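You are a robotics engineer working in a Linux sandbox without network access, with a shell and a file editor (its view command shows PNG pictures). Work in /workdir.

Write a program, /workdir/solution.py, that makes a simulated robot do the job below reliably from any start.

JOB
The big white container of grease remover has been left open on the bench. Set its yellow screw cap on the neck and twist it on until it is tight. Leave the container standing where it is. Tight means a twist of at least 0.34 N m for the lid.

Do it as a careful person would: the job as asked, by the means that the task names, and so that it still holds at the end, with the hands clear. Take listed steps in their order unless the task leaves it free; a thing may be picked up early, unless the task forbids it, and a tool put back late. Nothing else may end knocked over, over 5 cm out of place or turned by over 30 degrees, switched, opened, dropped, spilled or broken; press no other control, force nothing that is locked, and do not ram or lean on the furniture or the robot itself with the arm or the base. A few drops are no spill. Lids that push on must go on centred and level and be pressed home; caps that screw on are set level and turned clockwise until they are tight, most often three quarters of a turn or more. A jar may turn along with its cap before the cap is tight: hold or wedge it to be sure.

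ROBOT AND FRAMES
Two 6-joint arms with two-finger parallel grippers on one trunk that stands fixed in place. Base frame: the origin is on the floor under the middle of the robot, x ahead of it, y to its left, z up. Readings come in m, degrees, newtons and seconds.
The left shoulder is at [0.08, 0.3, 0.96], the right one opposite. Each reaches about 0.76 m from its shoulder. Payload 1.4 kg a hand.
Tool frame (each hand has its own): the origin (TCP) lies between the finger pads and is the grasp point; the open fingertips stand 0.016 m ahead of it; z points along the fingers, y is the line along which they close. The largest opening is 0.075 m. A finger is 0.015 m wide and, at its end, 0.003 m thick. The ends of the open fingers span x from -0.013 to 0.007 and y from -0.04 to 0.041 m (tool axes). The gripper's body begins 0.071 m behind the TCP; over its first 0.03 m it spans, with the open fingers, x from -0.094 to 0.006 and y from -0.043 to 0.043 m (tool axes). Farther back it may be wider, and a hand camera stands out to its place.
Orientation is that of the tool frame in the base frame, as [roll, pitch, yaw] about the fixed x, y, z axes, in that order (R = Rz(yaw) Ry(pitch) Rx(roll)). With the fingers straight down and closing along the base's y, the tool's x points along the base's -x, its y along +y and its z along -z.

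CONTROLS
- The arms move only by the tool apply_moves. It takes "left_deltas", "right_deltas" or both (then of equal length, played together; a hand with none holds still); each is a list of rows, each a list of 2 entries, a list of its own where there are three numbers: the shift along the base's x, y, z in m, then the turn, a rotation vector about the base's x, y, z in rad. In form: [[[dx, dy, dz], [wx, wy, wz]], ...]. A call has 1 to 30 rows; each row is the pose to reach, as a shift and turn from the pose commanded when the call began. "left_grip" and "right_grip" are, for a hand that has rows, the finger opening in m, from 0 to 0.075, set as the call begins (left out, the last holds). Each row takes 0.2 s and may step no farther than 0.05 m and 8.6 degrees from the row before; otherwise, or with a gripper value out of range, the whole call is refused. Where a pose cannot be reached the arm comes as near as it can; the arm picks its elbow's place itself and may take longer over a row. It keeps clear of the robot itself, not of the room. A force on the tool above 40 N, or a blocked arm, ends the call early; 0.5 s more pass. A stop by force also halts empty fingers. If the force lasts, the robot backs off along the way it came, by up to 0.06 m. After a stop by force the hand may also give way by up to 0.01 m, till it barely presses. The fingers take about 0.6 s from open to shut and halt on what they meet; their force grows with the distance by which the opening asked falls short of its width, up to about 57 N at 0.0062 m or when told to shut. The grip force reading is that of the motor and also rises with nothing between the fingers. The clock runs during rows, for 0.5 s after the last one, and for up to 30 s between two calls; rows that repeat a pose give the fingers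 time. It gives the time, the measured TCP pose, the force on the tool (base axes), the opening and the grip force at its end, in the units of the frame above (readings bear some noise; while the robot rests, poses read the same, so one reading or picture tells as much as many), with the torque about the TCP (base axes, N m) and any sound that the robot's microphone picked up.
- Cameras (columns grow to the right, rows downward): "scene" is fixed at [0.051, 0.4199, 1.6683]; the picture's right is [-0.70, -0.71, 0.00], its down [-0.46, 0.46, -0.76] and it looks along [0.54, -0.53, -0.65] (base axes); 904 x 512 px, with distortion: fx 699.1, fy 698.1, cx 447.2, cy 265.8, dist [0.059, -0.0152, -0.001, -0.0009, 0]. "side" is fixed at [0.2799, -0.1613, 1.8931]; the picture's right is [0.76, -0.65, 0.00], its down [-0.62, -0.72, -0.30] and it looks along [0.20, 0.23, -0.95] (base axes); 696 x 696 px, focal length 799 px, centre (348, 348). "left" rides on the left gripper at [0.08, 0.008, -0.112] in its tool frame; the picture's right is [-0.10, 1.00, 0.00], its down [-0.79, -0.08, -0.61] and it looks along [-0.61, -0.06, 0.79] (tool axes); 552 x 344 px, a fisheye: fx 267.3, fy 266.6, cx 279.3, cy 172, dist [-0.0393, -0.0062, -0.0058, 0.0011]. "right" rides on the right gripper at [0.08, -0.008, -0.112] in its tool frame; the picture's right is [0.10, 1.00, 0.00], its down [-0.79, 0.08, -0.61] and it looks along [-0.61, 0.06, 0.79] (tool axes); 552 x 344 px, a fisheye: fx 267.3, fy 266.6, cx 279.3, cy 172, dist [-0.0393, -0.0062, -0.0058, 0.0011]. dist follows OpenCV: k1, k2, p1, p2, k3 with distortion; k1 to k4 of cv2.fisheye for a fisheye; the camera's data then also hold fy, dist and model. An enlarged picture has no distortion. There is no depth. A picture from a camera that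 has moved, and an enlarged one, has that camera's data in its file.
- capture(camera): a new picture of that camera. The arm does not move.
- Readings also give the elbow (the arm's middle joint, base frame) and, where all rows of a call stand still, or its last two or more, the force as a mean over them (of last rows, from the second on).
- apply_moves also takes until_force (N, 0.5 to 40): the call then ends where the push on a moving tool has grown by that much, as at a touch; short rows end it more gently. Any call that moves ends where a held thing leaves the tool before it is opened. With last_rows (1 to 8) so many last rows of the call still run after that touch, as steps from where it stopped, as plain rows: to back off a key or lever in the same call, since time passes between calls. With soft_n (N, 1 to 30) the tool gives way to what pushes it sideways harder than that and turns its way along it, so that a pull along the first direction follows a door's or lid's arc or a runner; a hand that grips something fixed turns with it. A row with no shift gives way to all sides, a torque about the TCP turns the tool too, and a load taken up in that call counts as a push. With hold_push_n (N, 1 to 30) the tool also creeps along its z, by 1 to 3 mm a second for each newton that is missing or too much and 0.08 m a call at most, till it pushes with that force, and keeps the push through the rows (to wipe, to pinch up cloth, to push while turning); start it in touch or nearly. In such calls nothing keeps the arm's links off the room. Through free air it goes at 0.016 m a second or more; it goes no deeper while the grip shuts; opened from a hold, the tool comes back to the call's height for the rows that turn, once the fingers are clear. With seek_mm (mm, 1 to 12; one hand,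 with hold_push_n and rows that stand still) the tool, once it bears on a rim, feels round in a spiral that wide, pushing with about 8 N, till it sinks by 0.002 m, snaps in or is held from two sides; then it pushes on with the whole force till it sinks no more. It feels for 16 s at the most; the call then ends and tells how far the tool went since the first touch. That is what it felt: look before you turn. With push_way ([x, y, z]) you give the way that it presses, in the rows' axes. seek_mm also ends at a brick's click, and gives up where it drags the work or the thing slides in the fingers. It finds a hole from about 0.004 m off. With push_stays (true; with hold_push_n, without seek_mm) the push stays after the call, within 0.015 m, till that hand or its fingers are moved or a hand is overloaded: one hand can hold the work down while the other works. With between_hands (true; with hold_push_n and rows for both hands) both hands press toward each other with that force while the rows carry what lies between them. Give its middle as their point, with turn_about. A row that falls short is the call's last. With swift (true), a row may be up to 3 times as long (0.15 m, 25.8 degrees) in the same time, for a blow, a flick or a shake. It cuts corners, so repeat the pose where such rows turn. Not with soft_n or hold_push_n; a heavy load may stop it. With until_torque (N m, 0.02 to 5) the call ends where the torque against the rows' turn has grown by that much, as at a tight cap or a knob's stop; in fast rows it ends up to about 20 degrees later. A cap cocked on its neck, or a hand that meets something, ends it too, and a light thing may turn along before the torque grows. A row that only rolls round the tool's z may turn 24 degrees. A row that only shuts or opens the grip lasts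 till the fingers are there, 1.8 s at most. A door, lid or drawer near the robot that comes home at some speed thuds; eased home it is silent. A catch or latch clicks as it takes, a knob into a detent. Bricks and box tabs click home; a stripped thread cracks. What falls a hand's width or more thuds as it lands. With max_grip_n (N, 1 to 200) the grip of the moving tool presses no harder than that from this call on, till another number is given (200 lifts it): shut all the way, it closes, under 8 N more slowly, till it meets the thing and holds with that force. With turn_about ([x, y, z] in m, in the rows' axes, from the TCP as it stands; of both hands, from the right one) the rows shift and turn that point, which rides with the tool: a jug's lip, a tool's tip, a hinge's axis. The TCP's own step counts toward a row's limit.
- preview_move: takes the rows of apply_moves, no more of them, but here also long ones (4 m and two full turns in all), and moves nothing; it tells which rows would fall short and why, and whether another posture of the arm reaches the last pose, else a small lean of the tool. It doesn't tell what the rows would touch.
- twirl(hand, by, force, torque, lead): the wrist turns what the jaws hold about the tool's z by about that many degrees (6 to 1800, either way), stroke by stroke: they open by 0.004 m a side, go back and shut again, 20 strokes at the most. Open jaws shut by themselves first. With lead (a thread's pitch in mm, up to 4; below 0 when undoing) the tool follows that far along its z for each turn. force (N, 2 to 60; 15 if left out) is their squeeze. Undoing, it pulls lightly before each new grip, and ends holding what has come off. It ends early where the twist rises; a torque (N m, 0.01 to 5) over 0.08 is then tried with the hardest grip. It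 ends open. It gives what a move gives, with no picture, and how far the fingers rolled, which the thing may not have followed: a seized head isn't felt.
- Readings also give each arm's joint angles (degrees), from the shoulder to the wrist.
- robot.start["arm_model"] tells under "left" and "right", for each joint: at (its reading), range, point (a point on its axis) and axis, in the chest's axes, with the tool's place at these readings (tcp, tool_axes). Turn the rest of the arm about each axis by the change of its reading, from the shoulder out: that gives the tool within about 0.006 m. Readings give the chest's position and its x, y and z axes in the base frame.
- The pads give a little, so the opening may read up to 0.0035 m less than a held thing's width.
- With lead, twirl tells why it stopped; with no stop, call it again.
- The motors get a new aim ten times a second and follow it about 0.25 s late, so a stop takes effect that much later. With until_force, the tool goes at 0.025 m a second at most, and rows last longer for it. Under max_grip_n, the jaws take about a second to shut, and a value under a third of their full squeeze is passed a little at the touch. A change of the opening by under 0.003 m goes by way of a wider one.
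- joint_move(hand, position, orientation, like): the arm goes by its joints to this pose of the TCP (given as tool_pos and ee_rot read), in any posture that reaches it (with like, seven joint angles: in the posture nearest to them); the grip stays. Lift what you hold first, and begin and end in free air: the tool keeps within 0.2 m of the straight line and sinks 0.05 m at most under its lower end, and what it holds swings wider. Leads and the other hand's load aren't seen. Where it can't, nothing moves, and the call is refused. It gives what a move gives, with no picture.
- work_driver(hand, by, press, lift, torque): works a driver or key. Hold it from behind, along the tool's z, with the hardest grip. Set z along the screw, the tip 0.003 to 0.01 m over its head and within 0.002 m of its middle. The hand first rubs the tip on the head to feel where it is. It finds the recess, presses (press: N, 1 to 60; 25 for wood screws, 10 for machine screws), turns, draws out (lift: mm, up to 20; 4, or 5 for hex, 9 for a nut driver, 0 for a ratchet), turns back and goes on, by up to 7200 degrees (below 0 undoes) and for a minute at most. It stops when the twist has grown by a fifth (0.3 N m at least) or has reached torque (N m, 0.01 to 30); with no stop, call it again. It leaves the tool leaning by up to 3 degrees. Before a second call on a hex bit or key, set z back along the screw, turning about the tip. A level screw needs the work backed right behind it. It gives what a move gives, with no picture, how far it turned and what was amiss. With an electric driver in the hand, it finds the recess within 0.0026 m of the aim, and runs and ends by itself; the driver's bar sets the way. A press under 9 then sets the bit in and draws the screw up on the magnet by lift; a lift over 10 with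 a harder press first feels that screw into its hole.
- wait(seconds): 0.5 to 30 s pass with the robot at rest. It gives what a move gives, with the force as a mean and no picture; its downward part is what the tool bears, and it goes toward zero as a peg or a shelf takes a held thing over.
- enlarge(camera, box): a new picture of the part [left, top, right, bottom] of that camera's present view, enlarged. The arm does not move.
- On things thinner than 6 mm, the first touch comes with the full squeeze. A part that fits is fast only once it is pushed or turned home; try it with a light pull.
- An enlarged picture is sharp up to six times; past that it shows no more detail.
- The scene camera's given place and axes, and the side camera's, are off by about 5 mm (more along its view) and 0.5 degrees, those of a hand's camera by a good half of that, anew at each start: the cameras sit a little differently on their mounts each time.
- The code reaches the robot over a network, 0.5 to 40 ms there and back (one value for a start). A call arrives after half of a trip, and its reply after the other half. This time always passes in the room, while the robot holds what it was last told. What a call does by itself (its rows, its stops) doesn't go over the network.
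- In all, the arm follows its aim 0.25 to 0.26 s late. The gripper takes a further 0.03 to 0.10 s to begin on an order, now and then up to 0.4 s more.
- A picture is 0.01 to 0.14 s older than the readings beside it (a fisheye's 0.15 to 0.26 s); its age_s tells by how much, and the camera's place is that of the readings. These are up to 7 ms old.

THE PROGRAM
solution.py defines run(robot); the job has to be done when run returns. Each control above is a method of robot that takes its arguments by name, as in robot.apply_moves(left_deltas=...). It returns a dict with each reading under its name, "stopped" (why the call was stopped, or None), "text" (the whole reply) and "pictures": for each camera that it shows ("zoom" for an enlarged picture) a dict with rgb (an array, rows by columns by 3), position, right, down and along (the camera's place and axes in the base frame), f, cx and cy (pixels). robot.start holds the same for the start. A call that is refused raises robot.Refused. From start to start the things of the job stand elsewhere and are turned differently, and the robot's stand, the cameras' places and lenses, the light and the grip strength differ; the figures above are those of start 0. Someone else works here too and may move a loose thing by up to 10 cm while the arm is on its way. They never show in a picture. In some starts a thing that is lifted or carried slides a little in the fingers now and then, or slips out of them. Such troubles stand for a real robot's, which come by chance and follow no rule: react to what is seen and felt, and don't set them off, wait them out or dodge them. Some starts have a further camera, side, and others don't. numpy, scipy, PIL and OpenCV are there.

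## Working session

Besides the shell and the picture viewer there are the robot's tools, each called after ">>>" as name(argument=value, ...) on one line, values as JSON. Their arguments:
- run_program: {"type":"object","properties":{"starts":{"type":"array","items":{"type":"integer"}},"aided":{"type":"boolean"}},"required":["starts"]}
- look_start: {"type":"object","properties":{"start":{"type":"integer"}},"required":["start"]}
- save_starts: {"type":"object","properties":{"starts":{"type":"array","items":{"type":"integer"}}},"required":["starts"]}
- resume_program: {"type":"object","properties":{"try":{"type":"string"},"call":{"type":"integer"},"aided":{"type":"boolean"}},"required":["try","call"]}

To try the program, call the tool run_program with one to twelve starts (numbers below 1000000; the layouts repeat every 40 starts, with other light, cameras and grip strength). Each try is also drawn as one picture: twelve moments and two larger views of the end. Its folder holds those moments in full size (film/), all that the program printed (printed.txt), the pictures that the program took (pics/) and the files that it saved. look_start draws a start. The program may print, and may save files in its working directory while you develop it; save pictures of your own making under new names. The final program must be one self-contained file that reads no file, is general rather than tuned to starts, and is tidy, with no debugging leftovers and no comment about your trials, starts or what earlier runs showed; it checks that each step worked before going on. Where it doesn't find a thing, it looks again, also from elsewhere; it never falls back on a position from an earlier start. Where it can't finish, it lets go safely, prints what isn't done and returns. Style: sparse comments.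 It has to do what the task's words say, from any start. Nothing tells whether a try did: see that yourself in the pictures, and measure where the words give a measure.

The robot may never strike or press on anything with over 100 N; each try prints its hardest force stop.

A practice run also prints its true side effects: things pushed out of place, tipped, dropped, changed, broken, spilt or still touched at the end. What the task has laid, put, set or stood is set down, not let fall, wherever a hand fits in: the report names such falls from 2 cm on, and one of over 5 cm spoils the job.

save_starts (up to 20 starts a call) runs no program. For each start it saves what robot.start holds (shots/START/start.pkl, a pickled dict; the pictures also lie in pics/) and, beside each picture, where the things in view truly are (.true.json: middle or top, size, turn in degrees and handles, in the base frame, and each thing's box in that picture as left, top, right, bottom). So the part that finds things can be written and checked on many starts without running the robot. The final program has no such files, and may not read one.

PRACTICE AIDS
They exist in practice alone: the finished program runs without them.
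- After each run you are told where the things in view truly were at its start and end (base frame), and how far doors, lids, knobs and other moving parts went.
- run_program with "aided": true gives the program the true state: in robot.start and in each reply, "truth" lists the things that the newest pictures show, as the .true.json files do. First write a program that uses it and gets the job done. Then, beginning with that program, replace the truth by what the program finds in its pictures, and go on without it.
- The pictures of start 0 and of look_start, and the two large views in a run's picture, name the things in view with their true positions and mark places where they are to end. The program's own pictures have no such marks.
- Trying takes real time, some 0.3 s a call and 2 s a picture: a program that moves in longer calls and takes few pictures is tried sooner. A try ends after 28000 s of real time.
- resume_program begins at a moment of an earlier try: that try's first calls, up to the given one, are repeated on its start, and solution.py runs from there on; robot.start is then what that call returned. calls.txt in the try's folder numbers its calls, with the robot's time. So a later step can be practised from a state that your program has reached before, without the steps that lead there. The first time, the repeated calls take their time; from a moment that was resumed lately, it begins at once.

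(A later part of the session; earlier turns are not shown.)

```bash
cd /workdir; cat src/40_cap.py src/50_arm.py
```

```text
CAP_PROFILE = np.array([[0.0212, 0.011], [0.0222, 0.0107], [0.0229, 0.0100], [0.0232, 0.009],
                        [0.0240, -0.0105], [0.0236, -0.011]])
BEARINGS = circle(UP, 144)[:, :2]


def yellow_patches(view):
    """Labels of the patches of the cap's hue, their middles, their strongly yellow areas (px),
    how yellow each pixel is, and the picture without its colour cast."""
    if view.patches is None:
        image = cv2.GaussianBlur(view.rgb.astype(np.float32), (0, 0), 0.9)
        thin = image[::6, ::6].reshape(-1, 3)
        plain = thin[(np.ptp(thin, axis=1) < 0.3 * thin.max(1)) & (thin.min(1) > 40) & (thin.max(1) < 245)]
        if len(plain) > 50:
            image /= np.median(plain / plain.mean(1, keepdims=True), 0)
        r, g, b = np.moveaxis(image, -1, 0)
        yellow = (np.minimum(r, 1.7 * g - 0.7 * b) - b - 2 * np.maximum(g - r, 0)) / (r + 12)
        count, labels, _, middles = cv2.connectedComponentsWithStats((yellow > 0.2).astype(np.uint8))
        view.patches = labels, middles, np.bincount(labels[yellow > 0.36], minlength=count), yellow, image
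    return view.patches


def patch_outline(view, centre, reach):
    """Edge pixels and outward normals of the yellow patch near a point, or None."""
    labels, middles, areas, yellow, image = yellow_patches(view)
    pixel = view.pixel_size(centre)
    apart = norm(middles - view.project(centre)) * pixel
    worth = areas * (areas * pixel**2 > 1.5e-4) * (apart < reach + CAP_RADIUS) / (1 + (apart / (reach + 0.01))**2)
    if worth.max() <= 0:
        return None
    patch, colour = labels == worth.argmax(), image[..., 0] - image[..., 2]
    patch &= (colour > 0.3 * np.percentile(colour[patch], 70)) | (yellow > 0.5)
    contours = cv2.findContours(patch.astype(np.uint8), cv2.RETR_EXTERNAL, cv2.CHAIN_APPROX_NONE)[0]
    edge = max(contours, key=len)[:, 0].astype(float)
    gap = max(2, len(edge) // 90)
    normals = unit(np.roll(edge, -gap, 0) - np.roll(edge, gap, 0))[:, ::-1] * [-1, 1]
    keep = np.flatnonzero(view.inside(edge, 3))[::max(1, len(edge) // 160)]
    return (edge[keep], normals[keep]) if len(keep) >= 20 else None


def cap_pixels(view, centre, axis):
    return view.project(centre + CAP_PROFILE[:, None, :1] * circle(axis, 64) + CAP_PROFILE[:, None, 1:] * axis).reshape(-1, 2)


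def outside_cap(view, edge, centre, axis):
    """How far (m) each pixel lies outside the cap's silhouette, and the silhouette's normal there."""
    beyond = edge @ BEARINGS.T - (cap_pixels(view, centre, axis) @ BEARINGS.T).max(0)
    return beyond.max(1) * view.pixel_size(centre), BEARINGS[beyond.argmax(1)]


def edges_near_cap(view, centre, axis, window):
    """The clearest edge from yellow to not yellow by each point of the cap's silhouette, and its weight."""
    yellow, image = yellow_patches(view)[3:]
    pixel = view.pixel_size(centre)
    uv, normals = along_hull(convex_hull(cap_pixels(view, centre, axis)), 0.001 / pixel)
    steps = np.linspace(-1, 1, 31) * max(window / pixel, 2.0)
    across, out = uv[:, None] + steps[:, None] * normals[:, None], normals[:, None]

    def change(way):
        return norm(np.dstack([sample(image[..., k], across + way) - sample(image[..., k], across - way) for k in range(3)]))

    side = max(2.0, 0.0006 / pixel) * out
    fading = np.clip((sample(yellow, across - side) - sample(yellow, across + side)) / 0.25, 0, 1)
    response = np.maximum(change(out) - 2 * change(out[..., ::-1] * [1, -1]), 0) * fading**2
    offset, strength = peak_offsets(response, steps)
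    weight = np.clip(strength / 5 - 0.4, 0, 1) * (np.abs(offset) < 0.9 * steps[-1]) * view.inside(uv, 3)
    return uv + offset[:, None] * normals, weight


class CapFit:
    """The cap's pose that explains its outline in one or more views: placed first by its yellow
    patches, of which fingers may hide a part, then drawn onto the pictures' edges."""

    def __init__(self, views, centre, axis=UP, reach=0.02, tilt_sd=5.0, height_sd=0.03):
        self.start, self.x = (centre, axis), np.zeros(5)
        self.centre, self.axis, self.share, self.error, self.ok = centre, axis, 0.0, np.full(5, np.inf), False
        shots = [(view, patch_outline(view, centre, reach)) for view in views]
        shots = [(view, *outline) for view, outline in shots if outline]
        if not shots:
            return
        for tolerance, lean in ((0.012, 0.1), (0.005, 0.1), (0.0025, 0.2), (0.0012, 0.4)):
            points = []
            for view, edge, seen in shots:
                gap, normal = outside_cap(view, edge, self.centre, self.axis)
                facing = (normal * seen).sum(1) > (0.9 if tolerance < 0.01 else 0.5)
                trust = np.where(gap > 0, 1 / (1 + gap / tolerance), facing / (1 + (gap / tolerance)**2)**2)
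                points.append((view, edge, np.sqrt(trust) * 0.3 / tolerance))
            self.improve(points, lean * tilt_sd, height_sd)
        for window in (0.002, 0.0015, 0.001, 0.0008, 0.0008):
            points, shares = [], []
            for view, _, _ in shots:
                edge, weight = edges_near_cap(view, self.centre, self.axis, window)
                scale = max(0.4 * window, 0.6 * view.pixel_size(centre))
                miss = outside_cap(view, edge, self.centre, self.axis)[0] / scale
                points.append((view, edge, np.sqrt(weight / (1 + miss**2)) * 0.3 / scale))
                shares.append(np.mean(weight * (np.abs(miss) < 1.5)))
            self.improve(points, tilt_sd, height_sd)
        spills = [np.mean(outside_cap(view, edge, self.centre, self.axis)[0] > 0.002 + view.pixel_size(centre)) for view, edge, _ in shots]
        self.shares, self.spills = shares, spills  # DEV
        self.share = max(shares)
        self.ok = self.share > 0.35 and np.mean(spills) < 0.2

    def improve(self, points, tilt_sd, height_sd):
        centre, axis = self.start
        spread = np.array([0.03, 0.03, height_sd, np.radians(tilt_sd), np.radians(tilt_sd)])

        def misfit(x):
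            gaps = [outside_cap(view, edge, centre + x[:3], tipped(axis, x[3:]))[0] * weight for view, edge, weight in points]
            return np.concatenate(gaps + [x / spread])

        result = least_squares(misfit, self.x, x_scale=[0.001] * 3 + [0.03] * 2, max_nfev=5)
        self.x, self.error = result.x, np.sqrt(np.diag(np.linalg.inv(result.jac.T @ result.jac)))
        self.centre, self.axis = centre + self.x[:3], tipped(axis, self.x[3:])


def cap_sightings(view, low, high):
    """Fits of a cap on the bench to the yellow patches within a box of it, the best first."""
    middles, areas = yellow_patches(view)[1:3]
    fits = []
    for middle, area in zip(middles[areas > 20], areas[areas > 20]):
        place = view.on_level(middle, CAP_ON_BENCH)
        if (low < place[:2]).all() and (place[:2] < high).all() and 3e-4 < area * view.pixel_size(place)**2 < 4.5e-3:
            fits.append(CapFit([view], place, reach=0.005, tilt_sd=view.angle_sd,
                               height_sd=np.radians(view.angle_sd) * norm(place - view.pos)))
    return sorted((fit for fit in fits if fit.ok), key=lambda fit: -fit.share)


def bench_edge(view):
    """The x of the bench's front edge, its innermost long straight line, and the length (m) seen of it."""
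    xs, ys = np.arange(0.3, 0.74, 0.002), np.arange(-0.4, 0.4, 0.004)
    grey = np.log(view.grey(0.8) + 25)
    lines = []
    for slant in np.radians(np.arange(-3, 3.01, 0.1) * view.angle_sd):
        x, y = np.meshgrid(xs, ys, indexing="ij")
        uv = view.project(np.dstack([x + slant * y, y, np.full_like(x, BENCH_Z)]))
        rise = np.gradient(sample(grey, uv), axis=0)
        calm = np.roll(maximum_filter(np.abs(rise), (11, 1)), -10, 0) < np.maximum(0.02, 0.15 * np.abs(rise))
        lines.append((np.clip(np.abs(rise) / 0.02 - 0.6, 0, 1) * calm * view.inside(uv, 2)).sum(1) * 0.004)
        lines[-1] = np.vstack([lines[-1], (np.abs(rise) * calm * view.inside(uv, 2)).sum(1)])
    length, strength = np.max(lines, 0)
    inner = np.flatnonzero(length > 0.6 * length.max())
    if not len(inner):
        return 0.0, 0.0
    first = max(0, inner[-1] - 4)
    best = first + strength[first:inner[-1] + 1].argmax()
    return xs[best], length[first:inner[-1] + 1].max()


class Body:
    """The robot, its latest readings and pictures, and the corrections of its cameras' poses."""

    def __init__(self, robot):
        self.robot, self.readings = robot, robot.start
        self.fixed = [name for name in ("side", "scene") if name in robot.start["pictures"]]
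        self.latest, self.corrections = {}, {}
        self.still = True

    def move(self, **arguments):
        self.readings, self.still = self.robot.apply_moves(**arguments), False
        self.dev(arguments)  # DEV
        return self.readings

    def settle(self):
        if not self.still:
            self.readings, self.still = self.robot.wait(seconds=0.5), True
            self.dev()  # DEV

    def view(self, camera, picture):
        return View(picture, camera not in self.fixed).moved(*self.corrections[camera])

    def look(self, camera, turn=np.eye(3), shift=np.zeros(3)):
        self.corrections[camera] = turn, shift
        self.latest[camera] = self.view(camera, self.robot.capture(camera=camera)["pictures"][camera])
        return self.latest[camera]

    def zoom(self, camera, point, radius):
        """An enlarged picture round a point, for a camera that has not moved since its last look."""
        view = self.latest[camera]
        middle = view.project(point)
        if not view.inside(middle, 10):
            return None
        self.settle()
        half = max(radius / view.pixel_size(point), 24)
        box = np.r_[np.maximum(middle - half, 0), np.minimum(middle + half, view.size)]
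        reply = self.robot.enlarge(camera=camera, box=[int(side) for side in box])
        return self.view(camera, reply["pictures"]["zoom"])

    def anchor(self, camera, seen, axis, true):
        """Correct a camera's pose so that what it has at seen, along axis, stands upright at true."""
        turn = turn_between(axis, UP)
        shift = true - turn @ seen
        old_turn, old_shift = self.corrections[camera]
        self.corrections[camera] = turn @ old_turn, turn @ old_shift + shift
        self.latest[camera].moved(turn, shift)


JOINTS = [0, 1, 3, 4, 5, 6]
# Balls (x, y, z, radius in the tool frame) round the open fingers, the camera and the gripper's body.
FINGER_BALLS = [[x, y * side, z, r] for side in (1, -1)
                for x, y, z, r in ([-0.003, 0.036, 0.008, 0.008], [-0.008, 0.036, -0.015, 0.011], [-0.018, 0.034, -0.045, 0.016])]
CAMERA_BALLS = [[0.085, 0, -0.118, 0.018], [0.055, 0, -0.118, 0.008], [0.03, 0, -0.118, 0.008]]
PALM_BALLS = [[x, y, -0.09, 0.022] for x in (-0.018, -0.072) for y in (-0.026, 0.026)] + [[-0.043, 0, -0.135, 0.042]]
HAND_BALLS = np.array(FINGER_BALLS + CAMERA_BALLS + PALM_BALLS)
BALL_RADII = np.r_[HAND_BALLS[:, 3], [0.045] * 9]
BEHIND_FINGERS = np.arange(len(BALL_RADII)) >= len(FINGER_BALLS)


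class Arm:
    """One arm's kinematics, and moves that allow for the friction in its soft joints."""

    def __init__(self, body, side):
        start = body.robot.start
        model = start["arm_model"][side]
        chest, frame = np.array(start["chest position"]), np.array(start["chest axes"])
        self.body, self.side = body, side
        self.zero = np.radians(model["at"])[JOINTS]
        self.range = np.radians(model["range"])[JOINTS]
        self.limits = self.range + np.radians([3, -3])
        self.limits[2, 0] = np.radians(21)
        self.points = np.array(model["point"])[JOINTS] @ frame + chest
        self.axes = unit(np.array(model["axis"])[JOINTS] @ frame)
        self.tcp = np.array(model["tcp"]) @ frame + chest
        self.tool = Rotation.from_matrix((np.array(model["tool_axes"]) @ frame).T).as_matrix()
        self.offset = np.zeros(6)  # true joint angles less those read
        self.bias = np.radians([0, 0.1, 0.08, 0.03, 0, 0])  # angles read less those aimed at
        self.rest = self.aim = self.posture()
        place, axes = self.read_pose()
        camera = View(start["pictures"][side])
        self.lens, self.lens_axes = (camera.pos - place) @ axes, axes.T @ camera.axes

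    def reading(self, name):
        return np.array(self.body.readings[f"{self.side}_{name}"], float)

    def read_pose(self):
        return self.reading("tool_pos"), Rotation.from_euler("xyz", self.reading("ee_rot"), degrees=True).as_matrix()

    def posture(self):
        return self.solve(*self.read_pose(), np.radians(self.reading("joint angles"))[JOINTS], self.range)[0] + self.offset

    def pose(self):
        return self.forward(self.posture())[:2]

    def look(self):
        self.body.settle()
        (read_place, read_axes), (place, axes) = self.read_pose(), self.pose()
        turn = axes @ read_axes.T
        return self.body.look(self.side, turn, place - turn @ read_place)

    def calibrate(self, seen, axis, true):
        """Find the joint offsets by which what the hand has at seen, along axis, stands upright at true."""
        q = self.posture()
        place, axes = self.forward(q)[:2]
        point, way = (seen - place) @ axes, axis @ axes

        def misfit(change):
            tcp, tool = self.forward(q + change)[:2]
            return np.r_[(tcp + tool @ point - true) / [0.0012, 0.0012, 0.0005], (tool @ way)[:2] / np.radians(0.5),
                         change / np.radians([1, 1, 1.5, 2.5, 2, 2.5])]

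        change = least_squares(misfit, np.zeros(6)).x
        self.offset, self.limits = self.offset + change, self.limits + change[:, None]
        log("calibrate", self.side, ((true - seen) * 1e3).round(1), np.degrees(self.offset).round(1), misfit(change)[:5].round(1))  # DEV
        tcp, tool = self.forward(q + change)[:2]
        return tcp + tool @ point

    def holds_cap(self):
        return abs(self.reading("grip_width") - 2 * CAP_RADIUS + 0.002) < 0.005 and self.reading("gripper_force") > 8

    def facing(self, point):
        return bearing(point - self.points[0])

    def forward(self, q):
        """TCP, tool axes, joint points and joint axes, for one posture or many."""
        turn, shift = np.eye(3) + np.zeros(q.shape[:-1] + (1, 1)), 0.0
        points, axes = [], []
        for point, axis, angle in zip(self.points, self.axes, np.moveaxis(q - self.zero, -1, 0)):
            points.append(turn @ point + shift)
            axes.append(turn @ axis)
            cross, angle = np.cross(np.eye(3), axis), np.asarray(angle)[..., None, None]
            turn = turn @ (np.eye(3) + np.sin(angle) * cross + (1 - np.cos(angle)) * (cross @ cross))
            shift = points[-1] - turn @ point
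        return turn @ self.tcp + shift, turn @ self.tool, np.stack(points, -2), np.stack(axes, -2)

    def solve(self, place, axes, seed=np.radians([0, 40, 75, 0, 90, 0]), limits=None):
        """Postures for tool poses, and whether each is reached."""
        low, high = (self.limits if limits is None else limits).T
        q = seed + np.zeros(np.broadcast_shapes(place.shape[:-1], axes.shape[:-2]) + (1,))
        for _ in range(30):
            tcp, tool, points, ways = self.forward(q)
            miss = np.concatenate([place - tcp, 0.2 * rotvec(axes @ np.swapaxes(tool, -1, -2))], -1)
            if norm(miss).max() < 2e-5:
                break
            rates = np.concatenate([np.cross(ways, tcp[..., None, :] - points), 0.2 * ways], -1)
            step = np.linalg.solve(rates @ np.swapaxes(rates, -1, -2) + 1e-5 * np.eye(6), rates @ miss[..., None])[..., 0]
            q = np.clip(q + step * 0.35 / np.maximum(np.abs(step).max(-1, keepdims=True), 0.35), low, high)
        return q, norm(miss) < 0.001

    def solve_near(self, places, axes):
        """Postures for a row of poses; where one is out of reach, the hand's pitch gives way."""
        q, reached = self.solve(places, axes, self.posture())
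        for dip in sorted(np.r_[-12:0, 1:13], key=abs):
            if reached.all():
                break
            left = np.flatnonzero(~reached)
            q[left], reached[left] = self.solve(places[left], axes[left] @ rot([0, np.radians(dip), 0]), q[left])
        return q, reached.all()

    def balls(self, q):
        tcp, tool, points, _ = self.forward(q)
        hand = tcp[..., None, :] + HAND_BALLS[:, :3] @ np.swapaxes(tool, -1, -2)
        chain = points[..., [1, 2, 2, 2, 2, 3, 4, 4, 1], :], points[..., [2, 3, 3, 3, 3, 4, 5, 5, 2], :]
        share = np.array([0.75, 0, 0.25, 0.5, 0.75, 0, 0, 0.7, 0.4])[:, None]
        return np.concatenate([hand, chain[0] * (1 - share) + chain[1] * share], -2)

    def slack(self, q):
        lever = norm((self.forward(q)[0] - self.points[1])[:2])
        return np.radians([0.17, 0.15 + 1.03 * lever, 0.46, 0.28, 0.26, 0.26])

    def send(self, aims, **options):
        rows, last = [], self.aim
        for aim in aims:
            places, axes = self.forward(np.array([last, aim]))[:2]
            count = int(max(norm(places[1] - places[0]) / 0.042, norm(rotvec(axes[1] @ axes[0].T)) / np.radians(7.8))) + 1
            rows += list(np.linspace(last, aim, count + 1)[1:])
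            last = aim
        for first in range(0, len(rows), 30):
            part = rows[first:first + 30]
            places, axes = self.forward(np.array([self.aim] + part))[:2]
            deltas = np.stack([places[1:] - places[0], rotvec(axes[1:] @ axes[0].T)], 1)
            reply = self.body.move(**{f"{self.side}_deltas": deltas.tolist()}, **options)
            self.aim = part[-1]
            if reply["stopped"]:
                self.aim = self.posture() - self.offset
                raise Setback(reply["stopped"])

    def follow(self, path):
        """Lead the joints through these postures, aiming past each by the slack that friction leaves."""
        last, aim, aims = self.posture() - self.offset, self.aim, []
        for q in path - self.offset:
            slack = self.slack(q)
            way = np.clip((q - last) / np.radians(0.12), -1, 1)
            aim = q - self.bias + slack * way + (1 - np.abs(way)) * np.clip(aim + self.bias - q, -slack, slack)
            aims.append(aim)
            last = q
        self.send(aims)

    def swing(self, path):
        """A long move through free air; where it ends tells how the joints hang."""
        self.follow(path)
        self.bias = self.bias + 0.6 * (self.posture() - path[-1])

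    def line(self, poses, step=0.02, turn=5.0):
        """Postures along straight lines from here through the poses, and whether all are reached."""
        place, axes = self.pose()
        places, turns = [], []
        for goal, goal_axes in poses:
            spin = rotvec(goal_axes @ axes.T)
            count = int(max(norm(goal - place) / step, np.degrees(norm(spin)) / turn)) + 1
            shares = np.linspace(0, 1, count + 1)[1:, None]
            places.append(place + shares * (goal - place))
            turns.append(rot(shares * spin) @ axes)
            place, axes = goal, goal_axes
        return self.solve_near(np.vstack(places), np.vstack(turns))

    def glide(self, *poses, step=0.02, turn=5.0, settle=0):
        path, reached = self.line(poses, step, turn)
        if not reached:
            raise Setback(f"a pose is out of the {self.side} arm's reach")
        self.follow(path)
        for _ in range(settle):
            if norm(self.pose()[0] - poses[-1][0]) > 0.002:
                self.follow(path[-1:])

    def open(self):
        self.send([self.aim], **{f"{self.side}_grip": WIDE_OPEN})

    def shut(self):
        self.send([self.aim], **{f"{self.side}_grip": 0.0}, max_grip_n=GRIP_FORCE)
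```

```bash
cd /workdir; cat src/60_room.py src/70_plan.py
```

```text
JUG_FACES = [ConvexHull(part).equations for part in
             JUG_PARTS[:3] + [np.vstack([rounded_level(z, -0.022, 0.022, 0.022, 0.022) for z in (0.25, 0.285)])]]


def corner_gap(*outside):
    outside = np.stack(outside, -1)
    return norm(np.maximum(outside, 0)) + np.minimum(outside.max(-1), 0)


class Room:
    """Where the bench's edge, the container and the cap were last seen."""

    def __init__(self):
        self.edge, self.mouth, self.yaw, self.cap = 0.44, None, 0.0, None

    def bench_gap(self, balls, radii=BALL_RADII):
        """Free space from the bench, its drawer's handle, the gear to its sides and the robot's trunk."""
        x, y, z = np.moveaxis(balls - BENCH_Z * UP, -1, 0)
        ahead = self.edge - x
        return np.min([corner_gap(ahead, z), corner_gap(ahead - 0.033, z + 0.087),
                       corner_gap(ahead + 0.08, 0.4 - np.abs(y), z - 0.14), corner_gap(x - 0.1, np.abs(y) - 0.16)], 0) - radii

    def jug_gap(self, balls, radii=BALL_RADII):
        if self.mouth is None:
            return (corner_gap(self.edge - balls[..., 0], balls[..., 2] - MOUTH_Z - 0.02) - radii).min(-1)
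        local = (balls - self.mouth) @ rot(UP * np.radians(self.yaw))
        gaps = corner_gap(norm(local[..., :2]) - 0.105, local[..., 2] - 0.015)
        close = gaps < 0.1
        gaps[close] = np.min([(local[close] @ faces[:, :3].T + faces[:, 3]).max(-1) for faces in JUG_FACES], 0)
        return (gaps - radii).min(-1)

    def gap(self, balls, others):
        return np.min([self.bench_gap(balls).min(-1), self.jug_gap(balls), arm_gap(balls, others)], 0)


def arm_gap(balls, others):
    """Free space between postures' balls and those of the other arm in one posture or several."""
    others = others.reshape(-1, 3)
    apart = np.sqrt(np.maximum((balls**2).sum(-1)[..., None] + (others**2).sum(-1) - 2 * balls @ others.T, 0))
    return (apart - BALL_RADII[:, None] - np.resize(BALL_RADII, len(others))).min((-1, -2)) - 0.01


def joint_line(arm, start, goal):
    places = arm.forward(np.array([start, goal]))[0]
    count = int(max(np.abs(goal - start).max() / np.radians(5), norm(places[1] - places[0]) / 0.03)) + 2
    return np.linspace(start, goal, count + 1)[1:]


def free_route(room, arm, goal, others):
    """Postures from here to a goal that keep clear of everything, by way of one more if need be."""
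    start = arm.posture()
    ends = room.gap(arm.balls(np.array([start, goal])), others)
    rng = np.random.default_rng(0)
    drawn_back = (start + goal) / 2 + np.radians([0, -25, 20, 0, 0, 0])
    vias = np.clip(drawn_back + rng.normal(size=(250, 6)) * np.radians([20, 20, 22, 25, 20, 15]), *arm.limits.T)
    vias = vias[np.argsort(norm(vias - start) + norm(vias - goal))]
    for margin in (0.06, 0.04, 0.02):
        for via in [(start + goal) / 2, *vias]:
            path = np.vstack([joint_line(arm, start, via), joint_line(arm, via, goal)])
            leeway = np.minimum(ends[0] + 0.03 * norm(path - start), ends[1] + 0.03 * norm(path - goal)) - 0.004
            if (room.gap(arm.balls(path), others) > np.minimum(margin, leeway)).all():
                return path
    raise Setback(f"the {arm.side} arm finds no free way")


CAP_AHEAD = 0.002  # of the TCP, when gripped
BACK_FROM_EDGE = 0.056
NEAR, FAR = 0.04, 0.13


def grip_pose(centre, yaw, pitch, back=0.0, up=0.0):
    """The tool's pose for a cap at this centre, drawn back and raised from it."""
    lift = np.where(np.asarray(pitch) > 20, 0.005, 0.0)[..., None]
    return centre - (back + CAP_AHEAD) * heading(yaw) + (up + lift) * UP, tool_axes(yaw, pitch)


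def viewing_pose(centre, yaw, pitch, distance):
    """A pose from which the hand's own camera sees the cap on the bench ahead of the fingers."""
    axes = tool_axes(yaw, np.maximum(pitch, 26))
    return centre - axes @ [0.028, 0, distance], axes


def standoff_pose(mouth, yaw, pitch):
    """Where the held cap waits, short of the neck and above it."""
    return grip_pose(mouth, yaw, pitch, 0.08, CAP_ON_THREAD + 0.03)


def grip_merit(room, arm, centre, yaw, pitch):
    """How much room the hand has to grip a cap on the bench in each of these ways; -inf for too little."""
    poses = [grip_pose(centre, yaw, pitch), grip_pose(centre, yaw, pitch, back=-0.006),
             viewing_pose(centre, yaw, pitch, NEAR), viewing_pose(centre, yaw, pitch, FAR)]
    q, reached = arm.solve(*map(np.stack, zip(*poses)))
    balls = arm.balls(q)
    jug = (room.jug_gap(balls) - np.c_[[0, 0, 0, 0.02]]).min(0)
    bench = room.bench_gap(balls[[0, 2, 3]])[..., BEHIND_FINGERS].min((0, -1))
    level = np.broadcast_to(pitch, jug.shape) < 20
    bench = np.where(level, room.bench_gap(balls[0])[..., len(FINGER_BALLS):len(FINGER_BALLS) + 3].min(-1) - 0.012, bench)
    play = np.degrees(np.minimum(q[0] - arm.limits[:, 0], arm.limits[:, 1] - q[0])) / [1, 1, 3, 1, 1, 1]
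    merit = (2 * np.minimum(jug, 0.035) + 2 * np.minimum(bench, 0.014) + 0.002 * np.minimum(play.min(-1), 6)
             - 0.0002 * np.abs(yaw - arm.facing(centre)))
    return np.where(reached.all(0) & (jug > 0.004) & (bench > np.where(level, 0.0, -0.012)), merit, -np.inf)


def best_grips(room, arm, centres, pitches):
    """For each centre the merit, yaw and pitch of the best grip."""
    index, swivel, pitch = grid(np.arange(len(centres)), np.arange(-48, 49, 8), pitches)
    yaw = arm.facing(centres[index]) + swivel
    merit = grip_merit(room, arm, centres[index], yaw, pitch).reshape(len(centres), -1)
    best = merit.argmax(1) + merit.shape[1] * np.arange(len(centres))
    return merit.max(1), yaw[best], pitch[best]


def edge_spots(room):
    """Free places for the cap along the bench's edge."""
    ys = np.arange(-0.33, 0.26, 0.03)
    spots = np.column_stack([np.full(len(ys), room.edge + BACK_FROM_EDGE), ys, np.full(len(ys), CAP_ON_BENCH)])
    return spots[room.jug_gap(spots[:, None] + 0.01 * UP, CAP_RADIUS) > 0.025]


def staging_plan(room, arms, capper, pitch):
    """Which arm sets the cap down where, for the capping hand: arm, pitch, yaw, spot, yaw at the spot."""
    spots = edge_spots(room)
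    worth = 2 * best_grips(room, capper, spots, [pitch])[0] - 0.05 * norm(spots - room.cap)
    plans = []
    for arm in arms:
        for tilt in (55, 47, 40, 35, 31):
            merit, yaws, _ = best_grips(room, arm, np.vstack([room.cap, spots]), [tilt])
            total = 2 * merit[0] + merit[1:] + worth
            k = total.argmax()
            plans.append((total[k], arm, tilt, yaws[0], spots[k], yaws[k + 1]))
    total, *plan = max(plans, key=lambda plan: plan[0])
    if total == -np.inf:
        raise Setback("the hands have no room to grip the cap")
    return plan


def widest_stroke(arm, centre, pitch, spare):
    """The first and last yaw of the widest clockwise stroke on a cap at this centre."""
    facing = arm.facing(centre)
    yaws = facing + np.arange(-30, 30.1, 2.5)
    q, reached = arm.solve(*grip_pose(centre + spare * heading(facing), yaws, pitch))
    good = np.r_[False, reached, False]
    runs = np.flatnonzero(good[1:] != good[:-1]).reshape(-1, 2)
    if not len(runs):
        return facing, facing
    first, end = runs[np.argmax(runs[:, 1] - runs[:, 0])]
    return yaws[end - 1], yaws[first]


def capping_plan(room, arm):
    """How well this arm can seat and turn the cap, and the pitch that suits it best."""
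    facing = arm.facing(room.mouth)
    width = max(np.subtract(*widest_stroke(arm, room.mouth + CAP_SEATED * UP, pitch, 0.006)) for pitch in (1, 8))
    pitch, spare = grid([2, 5, 8, 11, 14], np.arange(0, 0.041, 0.004))
    hover = room.mouth + spare[:, None] * heading(facing) + (CAP_ON_THREAD + 0.012) * UP
    reached = arm.solve(*grip_pose(hover, facing, pitch + np.array([[-4], [4]])))[1].all(0)
    worth = np.where(reached, 500 * spare - np.abs(pitch - 8), -20 - pitch)
    return width + worth.max(), pitch[worth.argmax()]


def level_route(room, arm, start, goal, others):
    """Postures that carry the held cap from one pose to another, level and over the bench."""
    (a, a_axes), (b, b_axes) = start, goal
    x, y, z = grid(np.arange(room.edge + 0.05, 0.78, 0.035), np.arange(-0.35, 0.36, 0.035), [max(a[2], b[2])])
    vias = np.vstack([(a + b) / 2, np.column_stack([x, y, z])])
    cost = norm(vias - a) + norm(vias - b) + (vias[:, 2] > 1.0) * np.maximum(room.edge + 0.13 - vias[:, 0], 0)
    swivels = [bearing(axes[:, 1]) - 90 - arm.facing(place) for place, axes in (start, goal)]
    pitches = [np.degrees(np.arctan2(-axes[2, 2], -axes[2, 0])) for axes in (a_axes, b_axes)]
    ends = room.jug_gap(arm.balls(arm.solve(np.array([a, b]), np.array([a_axes, b_axes]))[0]))
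    for margin in (0.03, 0.012):
        for via in vias[np.argsort(cost)][:50]:
            places = np.vstack([np.linspace(u, v, int(norm(v - u) / 0.022) + 2)[1:] for u, v in ((a, via), (via, b))])
            share = np.linspace(0, 1, len(places) + 1)[1:]
            axes = tool_axes(arm.facing(places) + np.interp(share, [0, 1], swivels), np.interp(share, [0, 1], pitches))
            path, reached = arm.solve_near(places, axes)
            balls = arm.balls(path)
            leeway = np.minimum(ends[0] + 0.1 * norm(places - a), ends[1] + 0.1 * norm(places - b)) - 0.005
            if (reached and (room.jug_gap(balls) > np.minimum(margin, leeway)).all()
                    and room.bench_gap(balls).min() > 0.004 and arm_gap(balls, others).min() > 0):
                return path
    raise Setback(f"the {arm.side} arm finds no way to carry the cap")


def sight_gap(balls, eye, point):
    """How far the balls keep from the cone of sight between an eye and a cap at this point."""
    line = (point - eye)[..., None, :]
    share = np.clip(((balls - eye[..., None, :]) * line).sum(-1) / norm(line)**2, 0, 1)
    gaps = norm(balls - eye[..., None, :] - share[..., None] * line) - BALL_RADII - 0.035 * share
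    return np.where(share * norm(line) > 0.04, gaps, 1.0).min(-1)


def watching_postures(room, arm, yaw, others, eyes):
    """Postures from which this arm's camera sees the neck from beside the other hand, the best first."""
    low, high = arm.limits.T
    toward = arm.solve(*grip_pose(room.mouth - 0.2 * heading(arm.facing(room.mouth)), arm.facing(room.mouth), 10))[0][0]
    low, high = np.r_[toward - 0.9, -0.6, 0.5, low[3:] + 0.03], np.r_[toward + 0.9, 1.1, 2.2, high[3:] - 0.03]
    q = np.random.default_rng(0).uniform(low, high, (200000, 6))
    places, axes = arm.forward(q)[:2]
    lens, target = places + axes @ arm.lens, room.mouth + 0.02 * UP
    sight = unit(target - lens)
    across, down, ahead = (np.einsum("ni,nij->nj", sight, axes) @ arm.lens_axes).T
    rise = np.degrees(np.arcsin(-sight[:, 2]))
    round_by = np.abs((bearing(sight) - yaw + 180) % 360 - 180)
    cost = (np.abs(round_by - 100) / 25 + np.abs(rise - 34) / 10 + norm(target - lens) / 0.1
            + norm(q - arm.rest) / 2 + np.abs(across))
    usable = (ahead > 0) & (np.abs(across) < 0.6) & (down > -0.44) & (down < 0.2) & (rise > 20) & (rise < 55) & (round_by > 35)
    best = np.flatnonzero(usable)[np.argsort(cost[usable])[:1500]]
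    q, cost, balls = q[best], cost[best], arm.balls(q[best])
    gap = room.gap(balls, others)
    cost += 40 * np.maximum(0.07 - gap, 0) + sum(2.0 * (sight_gap(balls, eye, target) < 0.01) for eye in eyes)
    free = (gap > 0.03) & (sight_gap(balls, lens[best], target) > 0.005)
    return q[free][np.argsort(cost[free])]
```

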